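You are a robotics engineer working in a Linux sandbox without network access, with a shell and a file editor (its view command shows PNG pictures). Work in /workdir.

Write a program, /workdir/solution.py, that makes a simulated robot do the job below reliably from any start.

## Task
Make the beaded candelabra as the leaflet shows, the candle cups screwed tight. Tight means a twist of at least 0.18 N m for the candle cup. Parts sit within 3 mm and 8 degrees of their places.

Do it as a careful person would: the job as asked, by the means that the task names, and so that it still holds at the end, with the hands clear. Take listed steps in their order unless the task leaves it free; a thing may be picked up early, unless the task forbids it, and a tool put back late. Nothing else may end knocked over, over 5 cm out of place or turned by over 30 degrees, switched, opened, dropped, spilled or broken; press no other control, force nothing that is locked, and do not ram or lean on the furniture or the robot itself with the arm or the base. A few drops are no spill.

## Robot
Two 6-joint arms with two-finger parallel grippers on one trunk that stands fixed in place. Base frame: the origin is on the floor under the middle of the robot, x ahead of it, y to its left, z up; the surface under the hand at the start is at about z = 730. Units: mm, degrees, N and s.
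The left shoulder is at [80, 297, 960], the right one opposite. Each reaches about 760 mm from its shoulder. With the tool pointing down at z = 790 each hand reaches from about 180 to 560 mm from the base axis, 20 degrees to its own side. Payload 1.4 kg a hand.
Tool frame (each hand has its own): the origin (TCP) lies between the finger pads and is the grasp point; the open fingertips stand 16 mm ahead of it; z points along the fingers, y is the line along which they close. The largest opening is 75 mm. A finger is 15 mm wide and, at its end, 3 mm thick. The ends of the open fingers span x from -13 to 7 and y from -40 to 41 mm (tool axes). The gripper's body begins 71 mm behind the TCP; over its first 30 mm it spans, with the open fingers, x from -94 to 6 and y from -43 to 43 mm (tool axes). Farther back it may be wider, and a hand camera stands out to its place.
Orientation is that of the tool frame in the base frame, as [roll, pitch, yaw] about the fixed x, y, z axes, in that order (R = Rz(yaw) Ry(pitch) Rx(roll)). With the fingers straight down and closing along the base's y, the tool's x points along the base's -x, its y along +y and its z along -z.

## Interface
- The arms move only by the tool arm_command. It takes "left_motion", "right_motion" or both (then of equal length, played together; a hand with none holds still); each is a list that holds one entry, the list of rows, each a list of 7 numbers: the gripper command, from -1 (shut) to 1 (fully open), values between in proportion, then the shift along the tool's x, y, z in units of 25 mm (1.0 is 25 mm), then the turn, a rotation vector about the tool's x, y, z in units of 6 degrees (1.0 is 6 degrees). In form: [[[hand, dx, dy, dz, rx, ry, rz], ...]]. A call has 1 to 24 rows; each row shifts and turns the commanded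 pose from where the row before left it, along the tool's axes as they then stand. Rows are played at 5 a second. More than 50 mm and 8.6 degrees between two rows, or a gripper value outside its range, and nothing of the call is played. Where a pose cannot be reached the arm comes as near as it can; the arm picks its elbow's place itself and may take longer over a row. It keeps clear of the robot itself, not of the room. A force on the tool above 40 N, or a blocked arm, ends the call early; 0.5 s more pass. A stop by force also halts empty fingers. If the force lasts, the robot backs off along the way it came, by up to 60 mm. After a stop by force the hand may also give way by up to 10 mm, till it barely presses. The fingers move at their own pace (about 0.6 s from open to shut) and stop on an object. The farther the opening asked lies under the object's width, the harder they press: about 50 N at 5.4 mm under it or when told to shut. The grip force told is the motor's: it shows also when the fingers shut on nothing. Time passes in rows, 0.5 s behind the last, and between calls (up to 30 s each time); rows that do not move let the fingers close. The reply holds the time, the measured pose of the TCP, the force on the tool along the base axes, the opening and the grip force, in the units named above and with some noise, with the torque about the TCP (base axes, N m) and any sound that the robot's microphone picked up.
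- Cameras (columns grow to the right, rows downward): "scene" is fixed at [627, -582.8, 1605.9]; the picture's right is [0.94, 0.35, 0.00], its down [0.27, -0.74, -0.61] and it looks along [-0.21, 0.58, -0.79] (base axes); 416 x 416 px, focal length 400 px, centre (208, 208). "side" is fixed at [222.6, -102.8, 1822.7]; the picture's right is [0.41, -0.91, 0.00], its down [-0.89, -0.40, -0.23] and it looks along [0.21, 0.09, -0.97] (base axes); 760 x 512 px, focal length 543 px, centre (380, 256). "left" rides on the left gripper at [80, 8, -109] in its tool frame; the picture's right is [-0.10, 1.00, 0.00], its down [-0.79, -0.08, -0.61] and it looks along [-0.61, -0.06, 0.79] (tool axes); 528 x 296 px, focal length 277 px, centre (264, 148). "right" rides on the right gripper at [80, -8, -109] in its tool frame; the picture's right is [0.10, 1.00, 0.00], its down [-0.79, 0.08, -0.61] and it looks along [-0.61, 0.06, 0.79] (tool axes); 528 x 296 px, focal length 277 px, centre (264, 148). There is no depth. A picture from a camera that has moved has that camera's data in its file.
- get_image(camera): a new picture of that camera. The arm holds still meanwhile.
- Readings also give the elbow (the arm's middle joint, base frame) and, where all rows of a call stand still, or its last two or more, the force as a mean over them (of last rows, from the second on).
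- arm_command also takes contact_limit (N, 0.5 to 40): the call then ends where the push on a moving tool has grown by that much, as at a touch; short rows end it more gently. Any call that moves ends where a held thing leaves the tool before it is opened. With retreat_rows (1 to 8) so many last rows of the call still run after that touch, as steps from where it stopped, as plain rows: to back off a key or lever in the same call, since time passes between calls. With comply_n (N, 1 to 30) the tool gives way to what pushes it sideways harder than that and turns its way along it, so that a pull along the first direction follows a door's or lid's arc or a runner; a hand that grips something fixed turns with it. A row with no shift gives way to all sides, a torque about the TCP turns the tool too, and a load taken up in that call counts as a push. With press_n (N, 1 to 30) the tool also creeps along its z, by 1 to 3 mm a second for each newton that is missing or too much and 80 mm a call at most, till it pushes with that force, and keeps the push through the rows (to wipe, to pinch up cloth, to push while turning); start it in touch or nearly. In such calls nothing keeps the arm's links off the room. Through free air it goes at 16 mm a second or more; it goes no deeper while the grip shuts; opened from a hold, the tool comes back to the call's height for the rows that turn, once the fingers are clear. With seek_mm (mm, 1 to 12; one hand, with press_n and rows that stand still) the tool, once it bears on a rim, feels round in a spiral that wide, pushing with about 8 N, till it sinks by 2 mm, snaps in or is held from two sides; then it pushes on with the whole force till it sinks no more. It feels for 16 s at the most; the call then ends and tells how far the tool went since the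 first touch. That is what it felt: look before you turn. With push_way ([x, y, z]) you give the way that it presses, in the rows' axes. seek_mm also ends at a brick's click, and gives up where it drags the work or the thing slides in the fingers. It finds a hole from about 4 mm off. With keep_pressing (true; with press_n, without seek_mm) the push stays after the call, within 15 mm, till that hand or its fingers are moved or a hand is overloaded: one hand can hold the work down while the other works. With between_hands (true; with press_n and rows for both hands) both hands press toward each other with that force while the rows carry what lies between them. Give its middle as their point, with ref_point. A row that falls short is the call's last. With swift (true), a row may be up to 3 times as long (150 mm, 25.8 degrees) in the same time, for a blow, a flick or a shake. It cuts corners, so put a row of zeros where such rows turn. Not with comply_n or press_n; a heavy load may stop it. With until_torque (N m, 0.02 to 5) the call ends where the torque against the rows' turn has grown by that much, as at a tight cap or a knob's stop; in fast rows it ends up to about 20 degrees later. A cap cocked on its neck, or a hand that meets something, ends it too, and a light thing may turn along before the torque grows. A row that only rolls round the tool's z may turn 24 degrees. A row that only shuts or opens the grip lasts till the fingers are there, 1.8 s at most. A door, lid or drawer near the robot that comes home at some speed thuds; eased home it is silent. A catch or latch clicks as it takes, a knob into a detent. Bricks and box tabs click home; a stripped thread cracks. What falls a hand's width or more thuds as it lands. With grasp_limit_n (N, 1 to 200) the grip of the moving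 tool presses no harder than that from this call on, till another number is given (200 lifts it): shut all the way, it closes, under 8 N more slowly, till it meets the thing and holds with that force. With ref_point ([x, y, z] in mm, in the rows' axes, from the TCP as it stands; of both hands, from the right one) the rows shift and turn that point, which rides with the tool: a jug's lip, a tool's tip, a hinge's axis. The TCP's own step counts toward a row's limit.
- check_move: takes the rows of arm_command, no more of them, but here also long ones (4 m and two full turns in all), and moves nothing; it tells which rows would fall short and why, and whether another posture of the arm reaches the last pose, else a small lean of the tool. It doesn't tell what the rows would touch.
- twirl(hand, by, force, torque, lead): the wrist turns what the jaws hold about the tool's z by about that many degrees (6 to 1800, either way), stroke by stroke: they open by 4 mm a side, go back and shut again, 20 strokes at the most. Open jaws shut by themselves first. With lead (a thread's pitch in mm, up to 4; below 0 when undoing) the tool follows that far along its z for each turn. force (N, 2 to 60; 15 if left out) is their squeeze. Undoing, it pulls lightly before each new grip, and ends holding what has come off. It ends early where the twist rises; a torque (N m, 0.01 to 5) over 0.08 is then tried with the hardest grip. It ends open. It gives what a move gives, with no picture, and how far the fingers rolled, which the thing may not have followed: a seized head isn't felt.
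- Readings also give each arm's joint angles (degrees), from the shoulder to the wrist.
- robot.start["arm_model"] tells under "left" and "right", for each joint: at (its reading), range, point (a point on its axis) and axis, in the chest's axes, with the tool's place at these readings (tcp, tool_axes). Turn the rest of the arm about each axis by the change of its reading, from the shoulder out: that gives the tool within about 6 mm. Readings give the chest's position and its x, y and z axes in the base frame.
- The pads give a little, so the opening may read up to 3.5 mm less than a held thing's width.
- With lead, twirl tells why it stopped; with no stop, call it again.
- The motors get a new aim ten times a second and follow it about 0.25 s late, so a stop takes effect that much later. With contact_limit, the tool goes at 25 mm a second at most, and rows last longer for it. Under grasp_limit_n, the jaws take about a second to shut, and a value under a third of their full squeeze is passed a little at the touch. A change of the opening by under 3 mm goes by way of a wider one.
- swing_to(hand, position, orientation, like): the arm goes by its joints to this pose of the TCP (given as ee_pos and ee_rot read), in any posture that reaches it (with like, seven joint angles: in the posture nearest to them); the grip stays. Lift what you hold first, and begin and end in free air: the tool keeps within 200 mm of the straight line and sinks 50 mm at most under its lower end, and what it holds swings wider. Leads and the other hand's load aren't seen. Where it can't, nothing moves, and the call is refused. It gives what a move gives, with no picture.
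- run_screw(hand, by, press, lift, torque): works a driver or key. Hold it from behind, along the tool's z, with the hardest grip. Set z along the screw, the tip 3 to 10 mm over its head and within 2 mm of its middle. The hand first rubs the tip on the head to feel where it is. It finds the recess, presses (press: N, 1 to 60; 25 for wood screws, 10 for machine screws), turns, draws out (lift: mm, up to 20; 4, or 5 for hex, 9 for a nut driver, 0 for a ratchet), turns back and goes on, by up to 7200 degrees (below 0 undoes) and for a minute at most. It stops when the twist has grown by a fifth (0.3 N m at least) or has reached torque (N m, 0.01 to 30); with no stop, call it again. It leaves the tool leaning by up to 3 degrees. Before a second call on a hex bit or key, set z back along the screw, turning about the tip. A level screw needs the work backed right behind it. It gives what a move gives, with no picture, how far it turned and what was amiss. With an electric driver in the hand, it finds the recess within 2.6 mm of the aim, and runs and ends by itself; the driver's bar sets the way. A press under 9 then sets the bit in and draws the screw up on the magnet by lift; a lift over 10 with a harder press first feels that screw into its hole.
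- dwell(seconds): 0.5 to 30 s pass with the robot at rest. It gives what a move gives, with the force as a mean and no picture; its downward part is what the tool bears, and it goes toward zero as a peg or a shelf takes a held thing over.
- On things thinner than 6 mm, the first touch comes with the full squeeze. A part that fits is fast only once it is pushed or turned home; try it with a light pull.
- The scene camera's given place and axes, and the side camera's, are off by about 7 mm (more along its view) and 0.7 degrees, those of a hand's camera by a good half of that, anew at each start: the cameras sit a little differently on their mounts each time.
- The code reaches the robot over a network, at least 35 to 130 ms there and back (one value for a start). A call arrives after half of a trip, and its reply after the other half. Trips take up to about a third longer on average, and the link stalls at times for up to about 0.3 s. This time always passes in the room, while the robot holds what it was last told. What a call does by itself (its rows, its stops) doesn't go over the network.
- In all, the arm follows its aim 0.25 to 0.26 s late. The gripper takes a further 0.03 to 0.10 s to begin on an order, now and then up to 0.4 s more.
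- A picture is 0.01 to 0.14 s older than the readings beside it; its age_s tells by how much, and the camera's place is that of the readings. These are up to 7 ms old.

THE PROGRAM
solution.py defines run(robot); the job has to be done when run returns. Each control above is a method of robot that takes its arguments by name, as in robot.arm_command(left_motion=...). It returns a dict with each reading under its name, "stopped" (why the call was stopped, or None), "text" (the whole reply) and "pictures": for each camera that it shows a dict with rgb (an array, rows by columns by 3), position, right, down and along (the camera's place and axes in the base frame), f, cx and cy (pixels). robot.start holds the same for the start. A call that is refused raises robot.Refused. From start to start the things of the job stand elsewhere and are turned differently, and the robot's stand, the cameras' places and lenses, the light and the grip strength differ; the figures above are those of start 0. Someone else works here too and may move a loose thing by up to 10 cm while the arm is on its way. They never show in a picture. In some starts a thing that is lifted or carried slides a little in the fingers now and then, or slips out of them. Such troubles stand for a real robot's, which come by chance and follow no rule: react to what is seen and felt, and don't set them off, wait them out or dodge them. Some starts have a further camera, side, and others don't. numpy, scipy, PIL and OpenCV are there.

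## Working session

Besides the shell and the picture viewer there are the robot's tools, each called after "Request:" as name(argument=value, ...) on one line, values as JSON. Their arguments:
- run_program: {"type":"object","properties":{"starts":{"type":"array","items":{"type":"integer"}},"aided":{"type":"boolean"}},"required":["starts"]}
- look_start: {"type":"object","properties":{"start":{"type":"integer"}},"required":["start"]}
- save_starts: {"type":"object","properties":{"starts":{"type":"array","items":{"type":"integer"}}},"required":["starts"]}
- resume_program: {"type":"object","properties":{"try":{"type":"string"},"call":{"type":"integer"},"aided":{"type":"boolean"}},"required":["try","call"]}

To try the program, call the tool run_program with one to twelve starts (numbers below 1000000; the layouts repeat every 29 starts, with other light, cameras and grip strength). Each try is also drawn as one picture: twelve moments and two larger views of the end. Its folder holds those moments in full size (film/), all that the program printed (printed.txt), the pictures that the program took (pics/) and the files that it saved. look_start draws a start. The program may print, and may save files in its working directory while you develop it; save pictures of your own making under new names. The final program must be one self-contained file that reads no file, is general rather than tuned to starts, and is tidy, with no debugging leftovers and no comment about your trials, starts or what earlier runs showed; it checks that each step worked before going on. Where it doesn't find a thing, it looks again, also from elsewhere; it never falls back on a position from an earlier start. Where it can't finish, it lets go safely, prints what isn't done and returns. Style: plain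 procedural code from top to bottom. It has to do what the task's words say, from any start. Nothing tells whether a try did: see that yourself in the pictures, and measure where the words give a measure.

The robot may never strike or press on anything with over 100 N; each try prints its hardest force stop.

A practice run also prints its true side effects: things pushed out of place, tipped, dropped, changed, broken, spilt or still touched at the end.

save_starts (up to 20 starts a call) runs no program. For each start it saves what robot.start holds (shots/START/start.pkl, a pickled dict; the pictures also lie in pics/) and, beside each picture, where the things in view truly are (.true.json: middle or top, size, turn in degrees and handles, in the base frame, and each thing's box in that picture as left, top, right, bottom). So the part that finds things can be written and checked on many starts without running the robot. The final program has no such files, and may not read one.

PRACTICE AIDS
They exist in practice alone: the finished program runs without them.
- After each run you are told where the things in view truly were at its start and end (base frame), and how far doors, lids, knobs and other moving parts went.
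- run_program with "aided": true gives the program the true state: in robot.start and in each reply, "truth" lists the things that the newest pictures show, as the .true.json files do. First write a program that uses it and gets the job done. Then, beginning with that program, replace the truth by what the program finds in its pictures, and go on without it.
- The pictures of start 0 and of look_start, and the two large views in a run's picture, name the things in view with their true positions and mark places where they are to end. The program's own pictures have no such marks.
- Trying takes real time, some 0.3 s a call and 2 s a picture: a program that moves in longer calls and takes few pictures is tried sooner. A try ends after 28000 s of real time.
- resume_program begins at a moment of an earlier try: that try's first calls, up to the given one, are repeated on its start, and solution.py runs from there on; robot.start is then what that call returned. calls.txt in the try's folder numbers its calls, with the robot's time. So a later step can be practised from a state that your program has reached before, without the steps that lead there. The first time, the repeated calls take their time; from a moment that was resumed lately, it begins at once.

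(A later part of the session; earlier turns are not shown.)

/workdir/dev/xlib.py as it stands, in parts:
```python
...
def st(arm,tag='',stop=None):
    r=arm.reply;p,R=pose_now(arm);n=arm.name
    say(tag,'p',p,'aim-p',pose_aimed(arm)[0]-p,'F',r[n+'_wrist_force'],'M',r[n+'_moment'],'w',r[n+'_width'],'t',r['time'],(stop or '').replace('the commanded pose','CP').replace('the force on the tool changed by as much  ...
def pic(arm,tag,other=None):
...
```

View /workdir/pics/a.png

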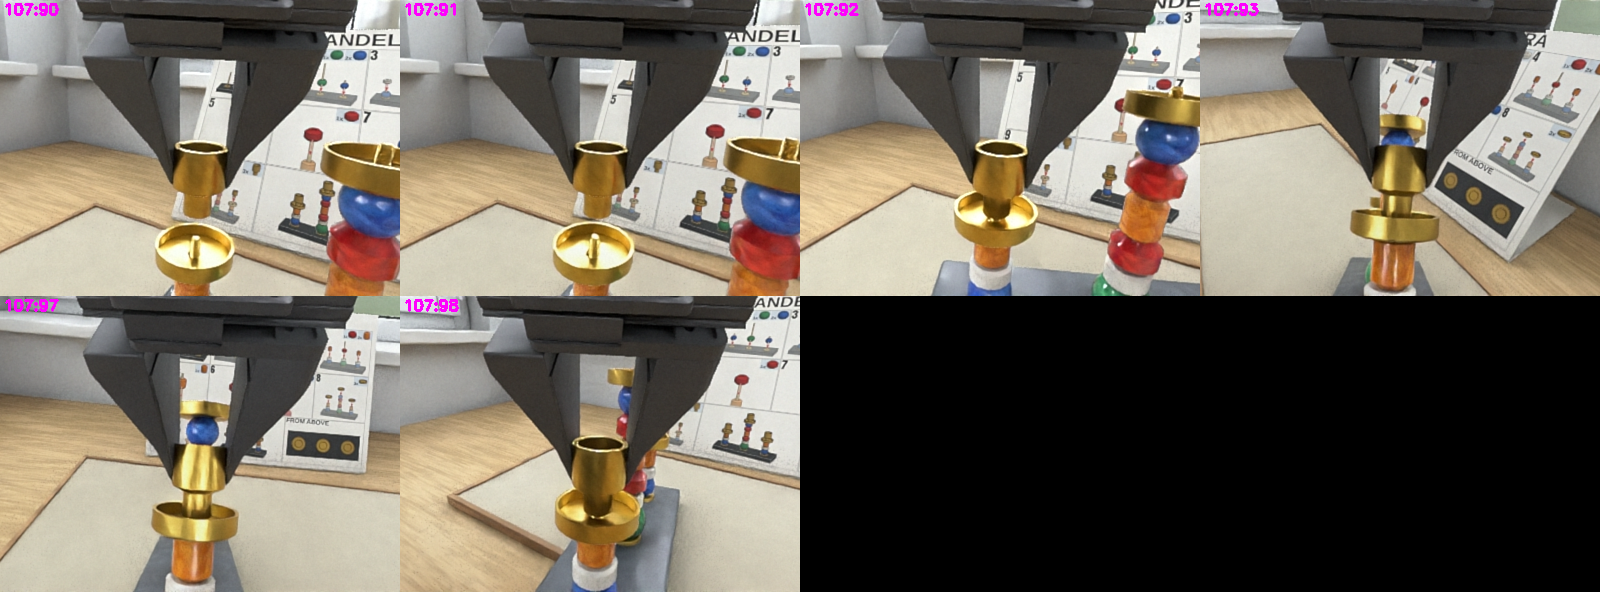

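```bash
cd /workdir; for s in 100 101 102 103 104 105 106 108 109 110 111; do echo "--- $s"; grep -v TEXT runs/023_start$s/out.txt | grep -E "stop |SEARCHED|take None|RAKE \(|REGAIN|False|PUT|look v[0-9]+ None|TIGHTEN| base v" | grep -v -E "stop (turn_cup|sink<lower|sink<put_down).*(as much|torque)|stop feel_for_tip.*as much" | sed -E 's/stopped in row [0-9]+ \((left|right) hand\): //; s/the force on the tool //; s/np.float64//g; s/array//g' | cut -c1-150; done
```

```text
--- 100
 166.7 #125   stop steer<close_in passed its limit at 40 N (the readings are  p [ 341.9  392.6  746.8] F [0.0, -0.7, 2.6] w 40.0
 174.5 #129   stop open_jaws<let_go passed its limit at 40 N (the readings are  p [ 342.5  392.4  746.2] F [-3.2, -0.9, 9.4] w 42.3
 175.7 #130  take None [(38.3, 7.0)]
 250.1 #183  take None [(39.1, 10.8)]
 263.3 #191  take None [(38.0, 6.1)]
 276.6 #199  take None [(29.9, 5.0)]
 507.0 #355  take None [(56.0, 5.1)]
 552.7 #392  FEEL dish False [ 3.   0.9 -1.6] F [-0.3, -0.3, 2.2]
 621.6 #448  base v100 x1 0.49 [ 531.6   45.9    0.2] [ 0.  0.  0.]
 773.4 #533 TIGHTEN True [0.17, 0.16, 0.2, 0.21, 0.26, 0.26, 0.23, 0.29, 0.32, 0.38]
 776.9 #537  base v114 x1 0.49 [531.1  42.4  -0.3] [-0.5 -3.5 -0.5]
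 809.0 #561  base v118 x1 0.46 [ 528.6   45.9    0.2] [-3.  0.  0.]
 983.0 #650 TIGHTEN True [0.13, 0.19, 0.18, 0.21, 0.25, 0.26, 0.3, 0.34]
 986.2 #654  base v133 x1 0.47 [ 528.6   45.9    0.2] [-3.  0.  0.]
 991.7 #658  take None []
 994.0 #660  take None []
1025.0 #682  base v139 x1 0.54 [ 528.6   45.9    0.2] [-3.  0.  0.]
1048.2 #695  base v142 x1 0.58 [532.6  45.4  -0.3] [ 1.  -0.5 -0.5]
1330.5 #830  base v159 x4 0.44 [533.   46.5  -0.5] [ 1.4  0.6 -0.7]
1330.5 #830 REGAIN [532.6  45.4  -0.3] [ 1.  -0.5 -0.5]
1351.1 #847 TIGHTEN False [0.1, 0.1, 0.13, 0.16, 0.18, 0.16, 0.27, 0.21, 0.2, 0.24]
1372.3 #865  base v167 x4 0.45 [532.5  45.5  -0.5] [ 0.9 -0.4 -0.7]
1372.3 #865 REGAIN [532.6  45.4  -0.3] [ 1.  -0.5 -0.5]
1389.3 #878 TIGHTEN True [0.24, 0.2, 0.27, 0.27, 0.32, 0.39]
1392.4 #882  base v173 x1 0.51 [ 530.6   47.4    0.2] [-1.   1.5  0. ]
--- 101
 204.3 #158  FEEL white False [-0.8  0.3 -2.4] F [-2.4, -1.1, 1.7]
 386.0 #290 PUT (([ 351. ,    1.2,  743.2]), 46, ([-0.1,  0.2,  1. ]))
 480.5 #361   stop travel<take out of reach p [ 304.1 -365.5  793.6] F [0.4, -0.4, 0.3] w 58.2
 481.7 #362  take None []
 550.9 #417  base v94 x1 0.51 [531.8 -54.1   0.3] [ 0.  0.  0.]
 565.5 #427  base v95 x1 0.43 [531.3 -52.6   2.3] [-0.5  1.5  2. ]
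 579.0 #434  base v97 x1 0.48 [527.3 -58.6  -0.2] [-4.5 -4.5 -0.5]
 746.0 #508  base v109 x1 0.55 [530.3 -55.1   0.3] [-1.5 -1.  -0. ]
 758.9 #519 TIGHTEN True [0.15, 0.21, 0.22, 0.26, 0.23, 0.26, 0.24, 0.21, 0.35]
 761.8 #523  base v110 x1 0.53 [530.3 -55.1   0.3] [-1.5 -1.  -0. ]
 793.9 #546  base v114 x1 0.47 [530.3 -55.1   0.3] [-1.5 -1.  -0. ]
 937.1 #628 TIGHTEN True [0.2, 0.22, 0.22, 0.26, 0.29, 0.3, 0.33]
 940.3 #632  base v128 x1 0.48 [530.3 -55.1   0.3] [-1.5 -1.  -0. ]
 976.0 #656  base v132 x1 0.51 [530.3 -55.1   0.3] [-1.5 -1.  -0. ]
1256.6 #791 TIGHTEN False [0.15, 0.18, 0.17, 0.17, 0.25, 0.2, 0.24, 0.27, 0.26, 0.3]
1275.4 #806 TIGHTEN True [0.22, 0.32, 0.31, 0.36]
1278.5 #810  base v152 x1 0.53 [530.8 -52.6   0.8] [-1.   1.5  0.5]
--- 102
 130.2 #99  take None []
 143.6 #110 PUT (([ 350.7,    0.7,  746.4]), 46, ([-0.,  0.,  1.]))
 316.3 #222  FEEL orange False [ 2.7  0.   0.3] F [0.3, 0.3, 1.9]
 421.9 #294  FEEL orange False [-0.9  0.8 -1.5] F [-2.5, 0.3, -0.2]
 537.9 #379  base v87 x1 0.51 [532.1  95.5  -0.2] [ 0.  0.  0.]
 545.2 #383  FEEL dish False [ 3.1  0.7 -0.5] F [1.4, -1.4, 4.0]
 547.3 #386  base v88 x1 0.42 [532.1  95.5  -0.2] [ 0.  0.  0.]
 624.0 #440  base v97 x1 0.49 [530.1  92.5  -0.7] [-2.  -3.  -0.5]
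 772.6 #522 TIGHTEN True [0.12, 0.22, 0.2, 0.22, 0.29, 0.32, 0.37]
 776.0 #526  base v111 x1 0.53 [530.1  92.5  -0.7] [-2.  -3.  -0.5]
 809.4 #551  base v115 x1 0.46 [530.1  92.5  -0.7] [-2.  -3.  -0.5]
1003.2 #642 TIGHTEN False [0.16, 0.25, 0.27, 0.25, 0.24, 0.22, 0.19, 0.14, 0.13, 0.3]
1020.1 #656 TIGHTEN True [0.3, 0.31, 0.33]
1023.5 #660  base v132 x1 0.47 [530.1  92.5  -0.7] [-2.  -3.  -0.5]
1034.5 #665  close v133 False [-1.9  1.5  9.5]  elbow 46
1037.2 #667  take None []
1068.6 #689  base v137 x1 0.56 [530.1  92.5  -0.7] [-2.  -3.  -0.5]
1311.5 #802 TIGHTEN False [0.11, 0.11, 0.18, 0.19, 0.15, 0.22, 0.17, 0.2, 0.28, 0.27]
1331.2 #818 TIGHTEN True [0.23, 0.27, 0.3, 0.29, 0.33]
1334.6 #822  base v157 x1 0.53 [530.1  92.5  -0.7] [-2.  -3.  -0.5]
--- 103
  78.1 #66 PUT (([ 443.5,    5. ,  763.4]), -38, ([-0.,  0.,  1.]))
 282.4 #201  FEEL white False [ 0.8  0.8 -3.2] F [-2.1, 1.1, -2.0]
 600.6 #424  base v94 x1 0.51 [529.1  42.2  -0.5] [-2.  -1.5 -0.5]
 746.9 #507 TIGHTEN True [0.12, 0.23, 0.23, 0.19, 0.29, 0.31, 0.31, 0.35]
 750.1 #511  base v108 x1 0.49 [529.1  42.2  -0.5] [-2.  -1.5 -0.5]
 784.7 #534  base v112 x1 0.45 [ 531.6   45.2    0. ] [ 0.5  1.5  0. ]
 805.0 #545  base v115 x1 0.51 [ 531.6   45.2    0. ] [ 0.5  1.5  0. ]
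 829.6 #557  base v117 x1 0.48 [ 531.6   45.2    0. ] [ 0.5  1.5  0. ]
 842.1 #563  base v118 x1 0.48 [ 531.6   45.2    0. ] [ 0.5  1.5  0. ]
 878.8 #581  base v121 x1 0.48 [ 531.6   45.2    0. ] [ 0.5  1.5  0. ]
 891.1 #587  base v122 x1 0.49 [ 531.6   45.2    0. ] [ 0.5  1.5  0. ]
 903.4 #593  base v123 x1 0.50 [ 531.6   45.2    0. ] [ 0.5  1.5  0. ]
 915.8 #599  base v124 x1 0.51 [ 531.6   45.2    0. ] [ 0.5  1.5  0. ]
 956.2 #622 TIGHTEN True [0.16, 0.23, 0.26, 0.3, 0.27, 0.3, 0.37]
 959.4 #626  base v127 x1 0.45 [ 531.6   45.2    0. ] [ 0.5  1.5  0. ]
 993.6 #650  base v131 x1 0.53 [ 531.6   45.2    0. ] [ 0.5  1.5  0. ]
1006.3 #656  base v133 x1 0.56 [ 529.6   40.7    0. ] [-1.5 -3.   0. ]
1261.5 #780 TIGHTEN False [0.12, 0.12, 0.18, 0.18, 0.15, 0.16, 0.24, 0.18, 0.2, 0.22]
1282.4 #797 TIGHTEN True [0.21, 0.25, 0.26, 0.23, 0.29, 0.39]
1285.6 #801  base v151 x1 0.50 [532.1  42.7  -1. ] [ 1. -1. -1.]
--- 104
  77.3 #66 PUT (([366.5,  -3.5, 755.7]), 44, ([-0.,  0.,  1.]))
 383.9 #282  FEEL orange False [ 0.1 -0.1 -2.6] F [-2.1, -1.3, -0.3]
 392.1 #289  FEEL orange False [ 0.1 -0.  -2.7] F [1.4, -0.2, 2.2]
 508.3 #378  base v86 x1 0.50 [581.5  -4.   -0. ] [ 0.  0.  0.]
 515.7 #382  FEEL dish False [ 4.5  0.2 -2.4] F [-6.8, 4.8, 6.8]
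 518.0 #385  base v87 x1 0.41 [581.   -5.5  -2.5] [-0.5 -1.5 -2.5]
 524.8 #389  FEEL dish False [-0.2  1.9 -3. ] F [0.7, -1.0, 2.0]
 568.0 #418  FEEL dish False [10.4  0.9 -1.4] F [-4.7, 1.7, 7.1]
 576.5 #425  FEEL dish False [ 5.6  0.4 -1.7] F [-2.2, 1.9, 4.3]
 602.4 #448  base v98 x1 0.52 [580.   -5.5  -0. ] [-1.5 -1.5 -0. ]
 617.8 #458  base v99 x1 0.45 [580.   -5.5  -0. ] [-1.5 -1.5 -0. ]
 811.0 #561 TIGHTEN False [0.12, 0.19, 0.13, 0.07, 0.0, 0.09, 0.15, 0.2, 0.19, 0.23]
 827.5 #577 TIGHTEN True [0.18, 0.27, 0.3, 0.3, 0.33]
 830.6 #581  base v118 x1 0.46 [580.   -5.5  -0. ] [-1.5 -1.5 -0. ]
 861.3 #604  base v122 x1 0.49 [581.   -2.5  -0. ] [-0.5  1.5 -0. ]
 882.4 #615  base v125 x1 0.44 [581.   -2.5  -0. ] [-0.5  1.5 -0. ]
 896.0 #621  base v126 x1 0.56 [581.   -2.5  -0. ] [-0.5  1.5 -0. ]
 909.7 #627  base v127 x1 0.53 [581.   -2.5  -0. ] [-0.5  1.5 -0. ]
 923.5 #633  base v128 x1 0.51 [581.   -2.5  -0. ] [-0.5  1.5 -0. ]
 937.4 #639  base v129 x1 0.51 [581.   -2.5  -0. ] [-0.5  1.5 -0. ]
 951.3 #645  base v130 x1 0.48 [581.   -2.5  -0. ] [-0.5  1.5 -0. ]
 965.1 #651  base v131 x1 0.53 [583.   -4.5  -1. ] [ 1.5 -0.5 -1. ]
 979.0 #657  base v132 x1 0.51 [583.   -4.5  -1. ] [ 1.5 -0.5 -1. ]
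1065.4 #700 TIGHTEN True [0.16, 0.22, 0.25, 0.29, 0.3, 0.29, 0.3, 0.34]
1068.4 #704  base v138 x1 0.45 [582.   -1.    0.5] [ 0.5  3.   0.5]
1089.5 #720  FEEL cup False [ 4.5  0.4  0.2] F [1.2, 0.8, 2.0]
1105.8 #733  base v143 x1 0.54 [581.5  -4.5  -0. ] [ 0.  -0.5 -0. ]
1386.2 #870 TIGHTEN True [0.13, 0.1, 0.2, 0.15, 0.18, 0.22, 0.22, 0.23, 0.21, 0.36]
1389.4 #874  base v165 x1 0.51 [581.5  -4.5  -0. ] [ 0.  -0.5 -0. ]
--- 105
 258.4 #186  take None []
 368.3 #259 PUT (([327.1,  -7. , 742. ]), -108, ([ 0., -0., -1.]))
 441.7 #305  FEEL red False [ 5.2 -0.6  2.8] F [2.7, 1.7, 3.4]
 481.1 #333  FEEL blue False [ 6.1  2.6 -2.8] F [-5.3, 3.5, 14.4]
 511.3 #357  base v83 x1 0.45 [530.9  43.3  -0.2] [-1.5 -2.  -0.5]
 618.5 #429  base v96 x1 0.44 [530.9  43.3  -0.2] [-1.5 -2.  -0.5]
 775.2 #511 TIGHTEN True [0.15, 0.18, 0.25, 0.22, 0.28, 0.3, 0.33]
 778.5 #515  base v110 x1 0.44 [530.9  43.3  -0.2] [-1.5 -2.  -0.5]
 813.6 #538  base v114 x1 0.45 [ 531.9   47.3    0.3] [-0.5  2.   0. ]
 835.9 #549  base v117 x1 0.52 [ 531.9   47.3    0.3] [-0.5  2.   0. ]
 849.8 #555  base v118 x1 0.50 [ 531.9   47.3    0.3] [-0.5  2.   0. ]
 863.7 #561  base v119 x1 0.48 [ 531.9   47.3    0.3] [-0.5  2.   0. ]
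 877.4 #567  base v120 x1 0.47 [ 531.9   47.3    0.3] [-0.5  2.   0. ]
 904.5 #579  base v122 x1 0.47 [ 531.9   47.3    0.3] [-0.5  2.   0. ]
1009.0 #629 TIGHTEN False [0.12, 0.15, 0.14, 0.23, 0.2, 0.22, 0.22, 0.12, 0.05, 0.16]
1028.1 #643 TIGHTEN True [0.19, 0.29, 0.34]
1031.6 #647  base v131 x1 0.44 [ 531.9   47.3    0.3] [-0.5  2.   0. ]
1072.0 #671  base v135 x1 0.50 [534.4  42.8  -0.7] [ 2.  -2.5 -1. ]
1170.1 #716  base v142 x1 0.53 [534.4  42.8  -0.7] [ 2.  -2.5 -1. ]
1321.8 #780  base v150 x1 0.49 [534.4  42.8  -0.7] [ 2.  -2.5 -1. ]
1343.6 #788  base v151 x1 0.49 [534.4  42.8  -0.7] [ 2.  -2.5 -1. ]
1366.6 #805 TIGHTEN True [0.17, 0.17, 0.21, 0.21, 0.22, 0.14, 0.25, 0.29, 0.34]
1370.0 #809  base v153 x1 0.48 [534.4  39.8  -0.2] [ 2.  -5.5 -0.5]
--- 106
 202.9 #156  FEEL white False [ 2.8  0.6  0.1] F [1.7, 0.1, 3.8]
 243.2 #184  FEEL white False [ 6.  -0.2  0.7] F [1.4, 1.0, 3.6]
 364.1 #274  FEEL orange False [-0.5  0.5 -3.1] F [-2.2, 0.2, 0.2]
 547.4 #413  base v92 x1 0.51 [ 531.    95.1    0.2] [ 0.  0.  0.]
 596.1 #442  base v98 x1 0.57 [ 529.5   92.6    1.2] [-1.5 -2.5  1. ]
 677.2 #484   stop open_jaws<screw out of reach p [ 529.3  177.   851.9] F [0.5, 0.5, -0.3] w 40.0
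 691.4 #496  base v106 x4 0.44 [ 527.   93.    2.] [-4.  -2.1  1.8]
 691.4 #496 REGAIN [ 529.5   92.6    1.2] [-1.5 -2.5  1. ]
 694.3 #498  base v110 x1 0.49 [ 529.5   92.6    1.2] [-1.5 -2.5  1. ]
 699.4 #501  base v111 x1 0.53 [ 526.    91.1    2.2] [-5. -4.  2.]
 712.1 #513 TIGHTEN True [0.19, 0.26, 0.26, 0.33]
 715.8 #517  base v113 x1 0.50 [ 527.5   93.1    1.7] [-3.5 -2.   1.5]
 747.7 #540  base v117 x1 0.49 [ 527.5   93.1    1.7] [-3.5 -2.   1.5]
 824.5 #575  base v124 x1 0.48 [ 531.    92.6    1.7] [ 0.  -2.5  1.5]
 937.5 #631 TIGHTEN False [0.11, 0.17, 0.21, 0.23, 0.21, 0.27, 0.23, 0.29, 0.27, 0.28]
 949.1 #640  base v133 x1 0.50 [ 528.    95.6    2.2] [-3.   0.5  2. ]
 953.6 #644 TIGHTEN True [0.27, 0.33]
 957.0 #648  base v134 x1 0.48 [ 528.    95.6    2.2] [-3.   0.5  2. ]
 994.5 #673  base v138 x1 0.53 [ 528.5   92.6    2.2] [-2.5 -2.5  2. ]
1216.9 #777 TIGHTEN True [0.09, 0.2, 0.21, 0.22, 0.28, 0.28, 0.29, 0.36]
1220.0 #781  base v155 x1 0.53 [ 528.5   92.6    2.2] [-2.5 -2.5  2. ]
--- 108
  76.8 #67 PUT (([329.5,  -1. , 757.6]), 48, ([ 0.,  0.,  1.]))
 244.2 #182  look v50 None
 258.4 #190 SEARCHED [ 666.4   24.7  745.1] {} [('white', ([ 666.7,   24.9,  744.8]), ([ 0.,  0.,  1.]), 0.78)]
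 258.4 #190  take None []
 291.3 #204  base v56 x1 0.59 [574.1  -5.1   1.1] [-7.5 -1.   1. ]
 297.8 #208  FEEL white False [ 7.6  3.8 -0. ] F [-2.1, 2.5, 9.4]
 300.1 #212 PUT (([ 329.5,    2. ,  742.2]), -48, ([ 0.1,  0.1,  1. ]))
 303.9 #216 PUT (([ 328.3,    4.4,  744.2]), -48, ([ 0.1, -0. ,  1. ]))
 330.8 #232  take None [(37.8, 4.9)]
 375.4 #266  base v70 x1 0.56 [579.1  -6.6   0.1] [-2.5 -2.5 -0. ]
 645.2 #465  base v107 x1 0.53 [579.1  -6.6   0.1] [-2.5 -2.5 -0. ]
 848.0 #568 TIGHTEN False [0.11, 0.16, 0.14, 0.17, 0.17, 0.22, 0.23, 0.25, 0.23, 0.25]
 862.9 #582 TIGHTEN True [0.29, 0.28, 0.33]
 866.0 #586  base v126 x1 0.49 [579.1  -6.6   0.1] [-2.5 -2.5 -0. ]
 889.3 #603  FEEL cup False [ 0.3  1.4 -3.2] F [-1.6, 0.2, 1.3]
 905.9 #616  base v131 x1 0.51 [579.1  -6.6   0.1] [-2.5 -2.5 -0. ]
1107.2 #713 TIGHTEN True [0.15, 0.17, 0.21, 0.19, 0.23, 0.32, 0.32, 0.25, 0.37]
1110.3 #717  base v147 x1 0.48 [582.1  -3.6   0.6] [ 0.5  0.5  0.5]
1131.5 #733  FEEL cup False [-0.5  0.1 -1.6] F [-2.8, -2.2, 0.1]
1139.9 #740  FEEL cup False [-0.5  0.1 -2.1] F [-1.0, -1.0, 1.0]
1158.5 #753  base v153 x1 0.56 [582.1  -7.1  -0.4] [ 0.5 -3.  -0.5]
1497.5 #920 TIGHTEN True [0.16, 0.24, 0.2, 0.27, 0.22, 0.25, 0.29, 0.28, 0.35]
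1500.4 #924  base v175 x1 0.54 [582.1  -7.1  -0.4] [ 0.5 -3.  -0.5]
--- 109
 132.5 #101  look v34 None
 141.1 #108 SEARCHED [477.7 -66.6 751.9] {} [('green', ([ 466.2, -124.3,  752. ]), ([ 0.,  0.,  1.]), 1.12)]
 141.1 #108  take None []
 238.8 #174  look v50 None
 250.2 #182 SEARCHED [ 596.6  123.7  744.9] {} [('white', ([ 597.8,  124.9,  745.2]), ([ 0.,  0.,  1.]), 0.74)]
 250.2 #182  take None []
 306.2 #218  FEEL orange False [-0.9  0.3 -2. ] F [-3.3, 0.0, 3.2]
 338.4 #244  FEEL orange False [-0.5  1.3 -2.2] F [-2.7, 1.2, -0.5]
 347.1 #251  FEEL orange False [-1.3  1.8 -6.3] F [2.2, -1.2, -0.6]
 565.3 #398  take None [(52.1, 6.8)]
 581.2 #407  take None [(56.0, 5.7)]
 590.2 #415   stop shut_jaws<take passed its limit at 40 N (the readings are  p [ 326.7  275.4  747. ] F [-5.5, 2.1, 15.2] w 60.5
 593.0 #417  take None [(60.5, 0.2)]
 606.8 #425  take None [(54.2, 9.8)]
 659.5 #465  base v108 x1 0.48 [ 529.2   93.2    0.2] [-1.5 -2.   0. ]
 804.9 #546 TIGHTEN True [0.16, 0.18, 0.2, 0.24, 0.23, 0.33]
 808.2 #550  base v122 x1 0.48 [ 529.2   93.2    0.2] [-1.5 -2.   0. ]
 835.7 #569  FEEL cup False [ 1.6 -1.1 -9.8] F [-2.3, 1.9, 6.2]
 838.3 #572  base v126 x1 0.50 [530.7  96.2  -2.8] [ 0.  1. -3.]
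 854.5 #582  base v127 x1 0.47 [527.7  93.7  -1.3] [-3.  -1.5 -1.5]
1043.4 #678 TIGHTEN True [0.16, 0.2, 0.2, 0.23, 0.3, 0.27, 0.32, 0.32, 0.37]
1046.6 #682  base v143 x1 0.50 [527.7  93.7  -1.3] [-3.  -1.5 -1.5]
1083.5 #706  base v147 x1 0.53 [527.7  93.7  -1.3] [-3.  -1.5 -1.5]
1355.1 #838 TIGHTEN False [0.17, 0.18, 0.17, 0.18, 0.19, 0.22, 0.27, 0.24, 0.26, 0.26]
1378.4 #857 TIGHTEN True [0.16, 0.17, 0.3, 0.3, 0.19, 0.26, 0.3, 0.37]
1381.7 #861  base v167 x1 0.52 [527.7  93.7  -1.3] [-3.  -1.5 -1.5]
--- 110
 180.7 #134  FEEL white False [ 5.9  0.6 -0.3] F [1.1, 1.5, 2.0]
 363.3 #267  FEEL orange False [ 6.   0.1 -0.9] F [-6.1, 3.5, 8.9]
 470.6 #338  FEEL dish False [ 2.7  0.3 -0.4] F [2.6, -2.1, 2.7]
 479.4 #345  FEEL dish False [ 0.3  0.4 -3.5] F [-2.6, 0.4, 1.2]
 561.9 #409   stop travel<thread the held thing left the tool; the commanded pose is now the measu p [ 404.    27.2  886. ] F [1.8, -1.2, -0.6] w 0.0
 572.6 #418 SEARCHED [ 404.    27.2  739. ] {} [('cup', ([ 641.2, -254. ,  748.1]), ([ 0.,  0.,  1.]), 0.92)]
 605.9 #441  base v98 x1 0.39 [531.5 -53.5   1.9] [ 0.5  2.   2. ]
 620.6 #449  base v100 x1 0.51 [527.  -58.   -0.6] [-4.  -2.5 -0.5]
 808.5 #543 TIGHTEN False [0.09, 0.13, 0.14, 0.17, 0.18, 0.19, 0.22, 0.23, 0.28, 0.31]
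 824.9 #557 TIGHTEN True [0.27, 0.28, 0.33]
 828.8 #561  base v116 x1 0.49 [527.  -58.   -0.6] [-4.  -2.5 -0.5]
 863.0 #584  base v120 x1 0.49 [530.  -54.5  -0.1] [-1.  1. -0.]
 902.9 #607  base v125 x1 0.53 [530.  -54.5  -0.1] [-1.  1. -0.]
 925.1 #619  base v127 x1 0.53 [530.  -54.5  -0.1] [-1.  1. -0.]
 936.3 #625  base v128 x1 0.52 [530.  -54.5  -0.1] [-1.  1. -0.]
 958.4 #637  base v130 x1 0.52 [530.  -54.5  -0.1] [-1.  1. -0.]
 969.6 #643  base v131 x1 0.49 [532.  -57.   -1.6] [ 1.  -1.5 -1.5]
1018.0 #672 TIGHTEN True [0.14, 0.21, 0.2, 0.24, 0.29, 0.29, 0.33]
1021.2 #676  base v135 x1 0.52 [532.  -57.   -1.6] [ 1.  -1.5 -1.5]
1025.3 #679  look v136 None
1046.0 #696 SEARCHED [ 641.2 -254.   748.1] {} [('cup', ([ 331.6,   41.8,  743. ]), ([-1. ,  0.3,  0. ]), 0.57)]
1046.0 #696  take None []
1049.1 #697   stop travel<take out of reach p [ 318.2   33.1  796.8] F [0.2, 0.4, 1.1] w 40.6
1049.9 #698   stop withdraw<take out of reach p [ 318.2   33.1  796.7] F [0.0, -0.4, 0.0] w 40.6
1049.9 #698  take None []
1051.4 #699   stop travel<take out of reach p [ 318.2   33.1  796.7] F [0.6, 0.5, -0.3] w 40.6
1052.2 #700   stop withdraw<take out of reach p [ 318.2   33.1  796.7] F [0.7, -0.5, 0.2] w 40.6
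1052.2 #700  take None []
1053.6 #701   stop travel<take out of reach p [ 318.2   33.1  796.7] F [0.1, -0.4, -0.2] w 40.6
1054.4 #702   stop withdraw<take out of reach p [ 318.2   33.1  796.7] F [0.4, -0.2, 0.0] w 40.6
1054.4 #702  take None []
1061.2 #705  look v145 None
1081.6 #723 SEARCHED [ 331.6   41.8  743. ] {} [('cup', ([ 332.5,   40. ,  743. ]), ([-1. ,  0.3,  0. ]), 0.51)]
1081.6 #723  take None []
1088.7 #726  take None []
1097.4 #730  take None []
1113.6 #742 PUT (([343.2, -10.9, 742.6]), 76, ([-1., -0.,  0.]))
1125.8 #750   stop travel<take out of reach p [324.3  -1.5 790.3] F [-0.4, -0.5, -0.5] w 40.9
1126.7 #751   stop withdraw<take out of reach p [324.3  -1.4 790.3] F [0.0, -1.9, 0.5] w 40.9
1126.7 #751  take None []
1128.0 #752   stop travel<take out of reach p [324.3  -1.4 790.3] F [-0.1, -1.0, 0.7] w 40.9
1128.9 #753   stop withdraw<take out of reach p [324.3  -1.4 790.3] F [0.6, -0.8, 0.2] w 40.9
1128.9 #753  take None []
1130.2 #754   stop travel<take out of reach p [324.3  -1.4 790.3] F [0.3, -1.9, 0.0] w 40.9
1131.0 #755   stop withdraw<take out of reach p [324.3  -1.3 790.3] F [0.0, 0.1, 0.6] w 40.9
1131.0 #755  take None []
1138.2 #758  look v160 None
1147.3 #765 SEARCHED [ 349.3    1.9  743. ] {} [('cup', ([ 349.6,   10.1,  743. ]), ([-1.,  0.,  0.]), 0.68)]
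1147.3 #765  take None []
1159.2 #775  take None [(38.0, 5.4)]
1171.9 #785 PUT (([ 329.3,   12.1,  746.6]), 108, ([ 0. , -0.1, -1. ]))
1177.2 #789 PUT (([ 356.6,    1.7,  759.2]), 46, ([ 0.3,  0.7, -0.6]))
1195.0 #799  take None []
1210.7 #809 PUT (([307.7, -17.7, 758.4]), 108, ([ 0., -0.,  1.]))
1255.9 #839  base v180 x1 0.52 [532.  -57.   -1.6] [ 1.  -1.5 -1.5]
1422.8 #916  base v191 x1 0.54 [533.5 -59.   -2.6] [ 2.5 -3.5 -2.5]
1523.8 #956  base v196 x1 0.57 [537.  -62.5  -3.6] [ 6.  -7.  -3.5]
1549.4 #974 TIGHTEN False [0.14, 0.13, 0.12, 0.16, 0.19, 0.19, 0.23, 0.24, 0.2, 0.24]
1560.5 #983  base v199 x1 0.54 [536.5 -58.   -3.1] [ 5.5 -2.5 -3. ]
1565.3 #987 TIGHTEN True [0.22, 0.45]
1568.5 #991  base v200 x1 0.51 [536.5 -58.   -3.1] [ 5.5 -2.5 -3. ]
--- 111
 136.7 #109  base v36 x1 0.45 [525.9  45.1  -1.5] [-6.   0.  -1.5]
 179.4 #135  FEEL white False [ 2.7  1.4 -1.1] F [2.9, 2.5, 4.1]
 217.1 #160  base v45 x1 0.53 [ 529.4   45.1    0. ] [-2.5  0.   0. ]
 521.3 #376  FEEL dish False [ 2.8  0.2 -1.5] F [2.3, 0.5, 6.7]
 529.7 #383  FEEL dish False [ 1.1  0.5 -2.1] F [0.2, -1.1, 0.3]
 556.8 #404   stop withdraw<take the held thing left the tool; the commanded pose is now the measu p [ 543.5  198.6  805.4] F [-1.1, 0.0, -1.7] w 0.0
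 567.4 #415 SEARCHED [ 529.   123.9  739. ] {} [('cup', ([ 548.2,  199.6,  756.8]), ([ 0.,  0.,  1.]), 1.07)]
 597.2 #437  base v97 x1 0.48 [ 529.4   45.1    0. ] [-2.5  0.   0. ]
 751.7 #522 TIGHTEN True [0.15, 0.16, 0.25, 0.19, 0.22, 0.27, 0.29, 0.31, 0.32, 0.36]
 754.9 #526  base v111 x1 0.48 [ 529.4   45.1    0. ] [-2.5  0.   0. ]
 790.8 #549  base v115 x1 0.46 [ 529.4   45.1    0. ] [-2.5  0.   0. ]
 974.7 #639 TIGHTEN True [0.14, 0.18, 0.17, 0.22, 0.26, 0.28, 0.32, 0.31, 0.33]
 977.9 #643  base v130 x1 0.48 [ 531.9   45.6    0.5] [ 0.   0.5  0.5]
1013.0 #666  base v134 x1 0.53 [530.9  43.1  -0.5] [-1.  -2.  -0.5]
1283.8 #794 TIGHTEN False [0.13, 0.15, 0.16, 0.19, 0.24, 0.19, 0.22, 0.21, 0.18, 0.25]
1303.2 #810 TIGHTEN True [0.22, 0.23, 0.25, 0.27, 0.34]
1306.4 #814  base v153 x1 0.52 [530.9  43.1  -0.5] [-1.  -2.  -0.5]
```

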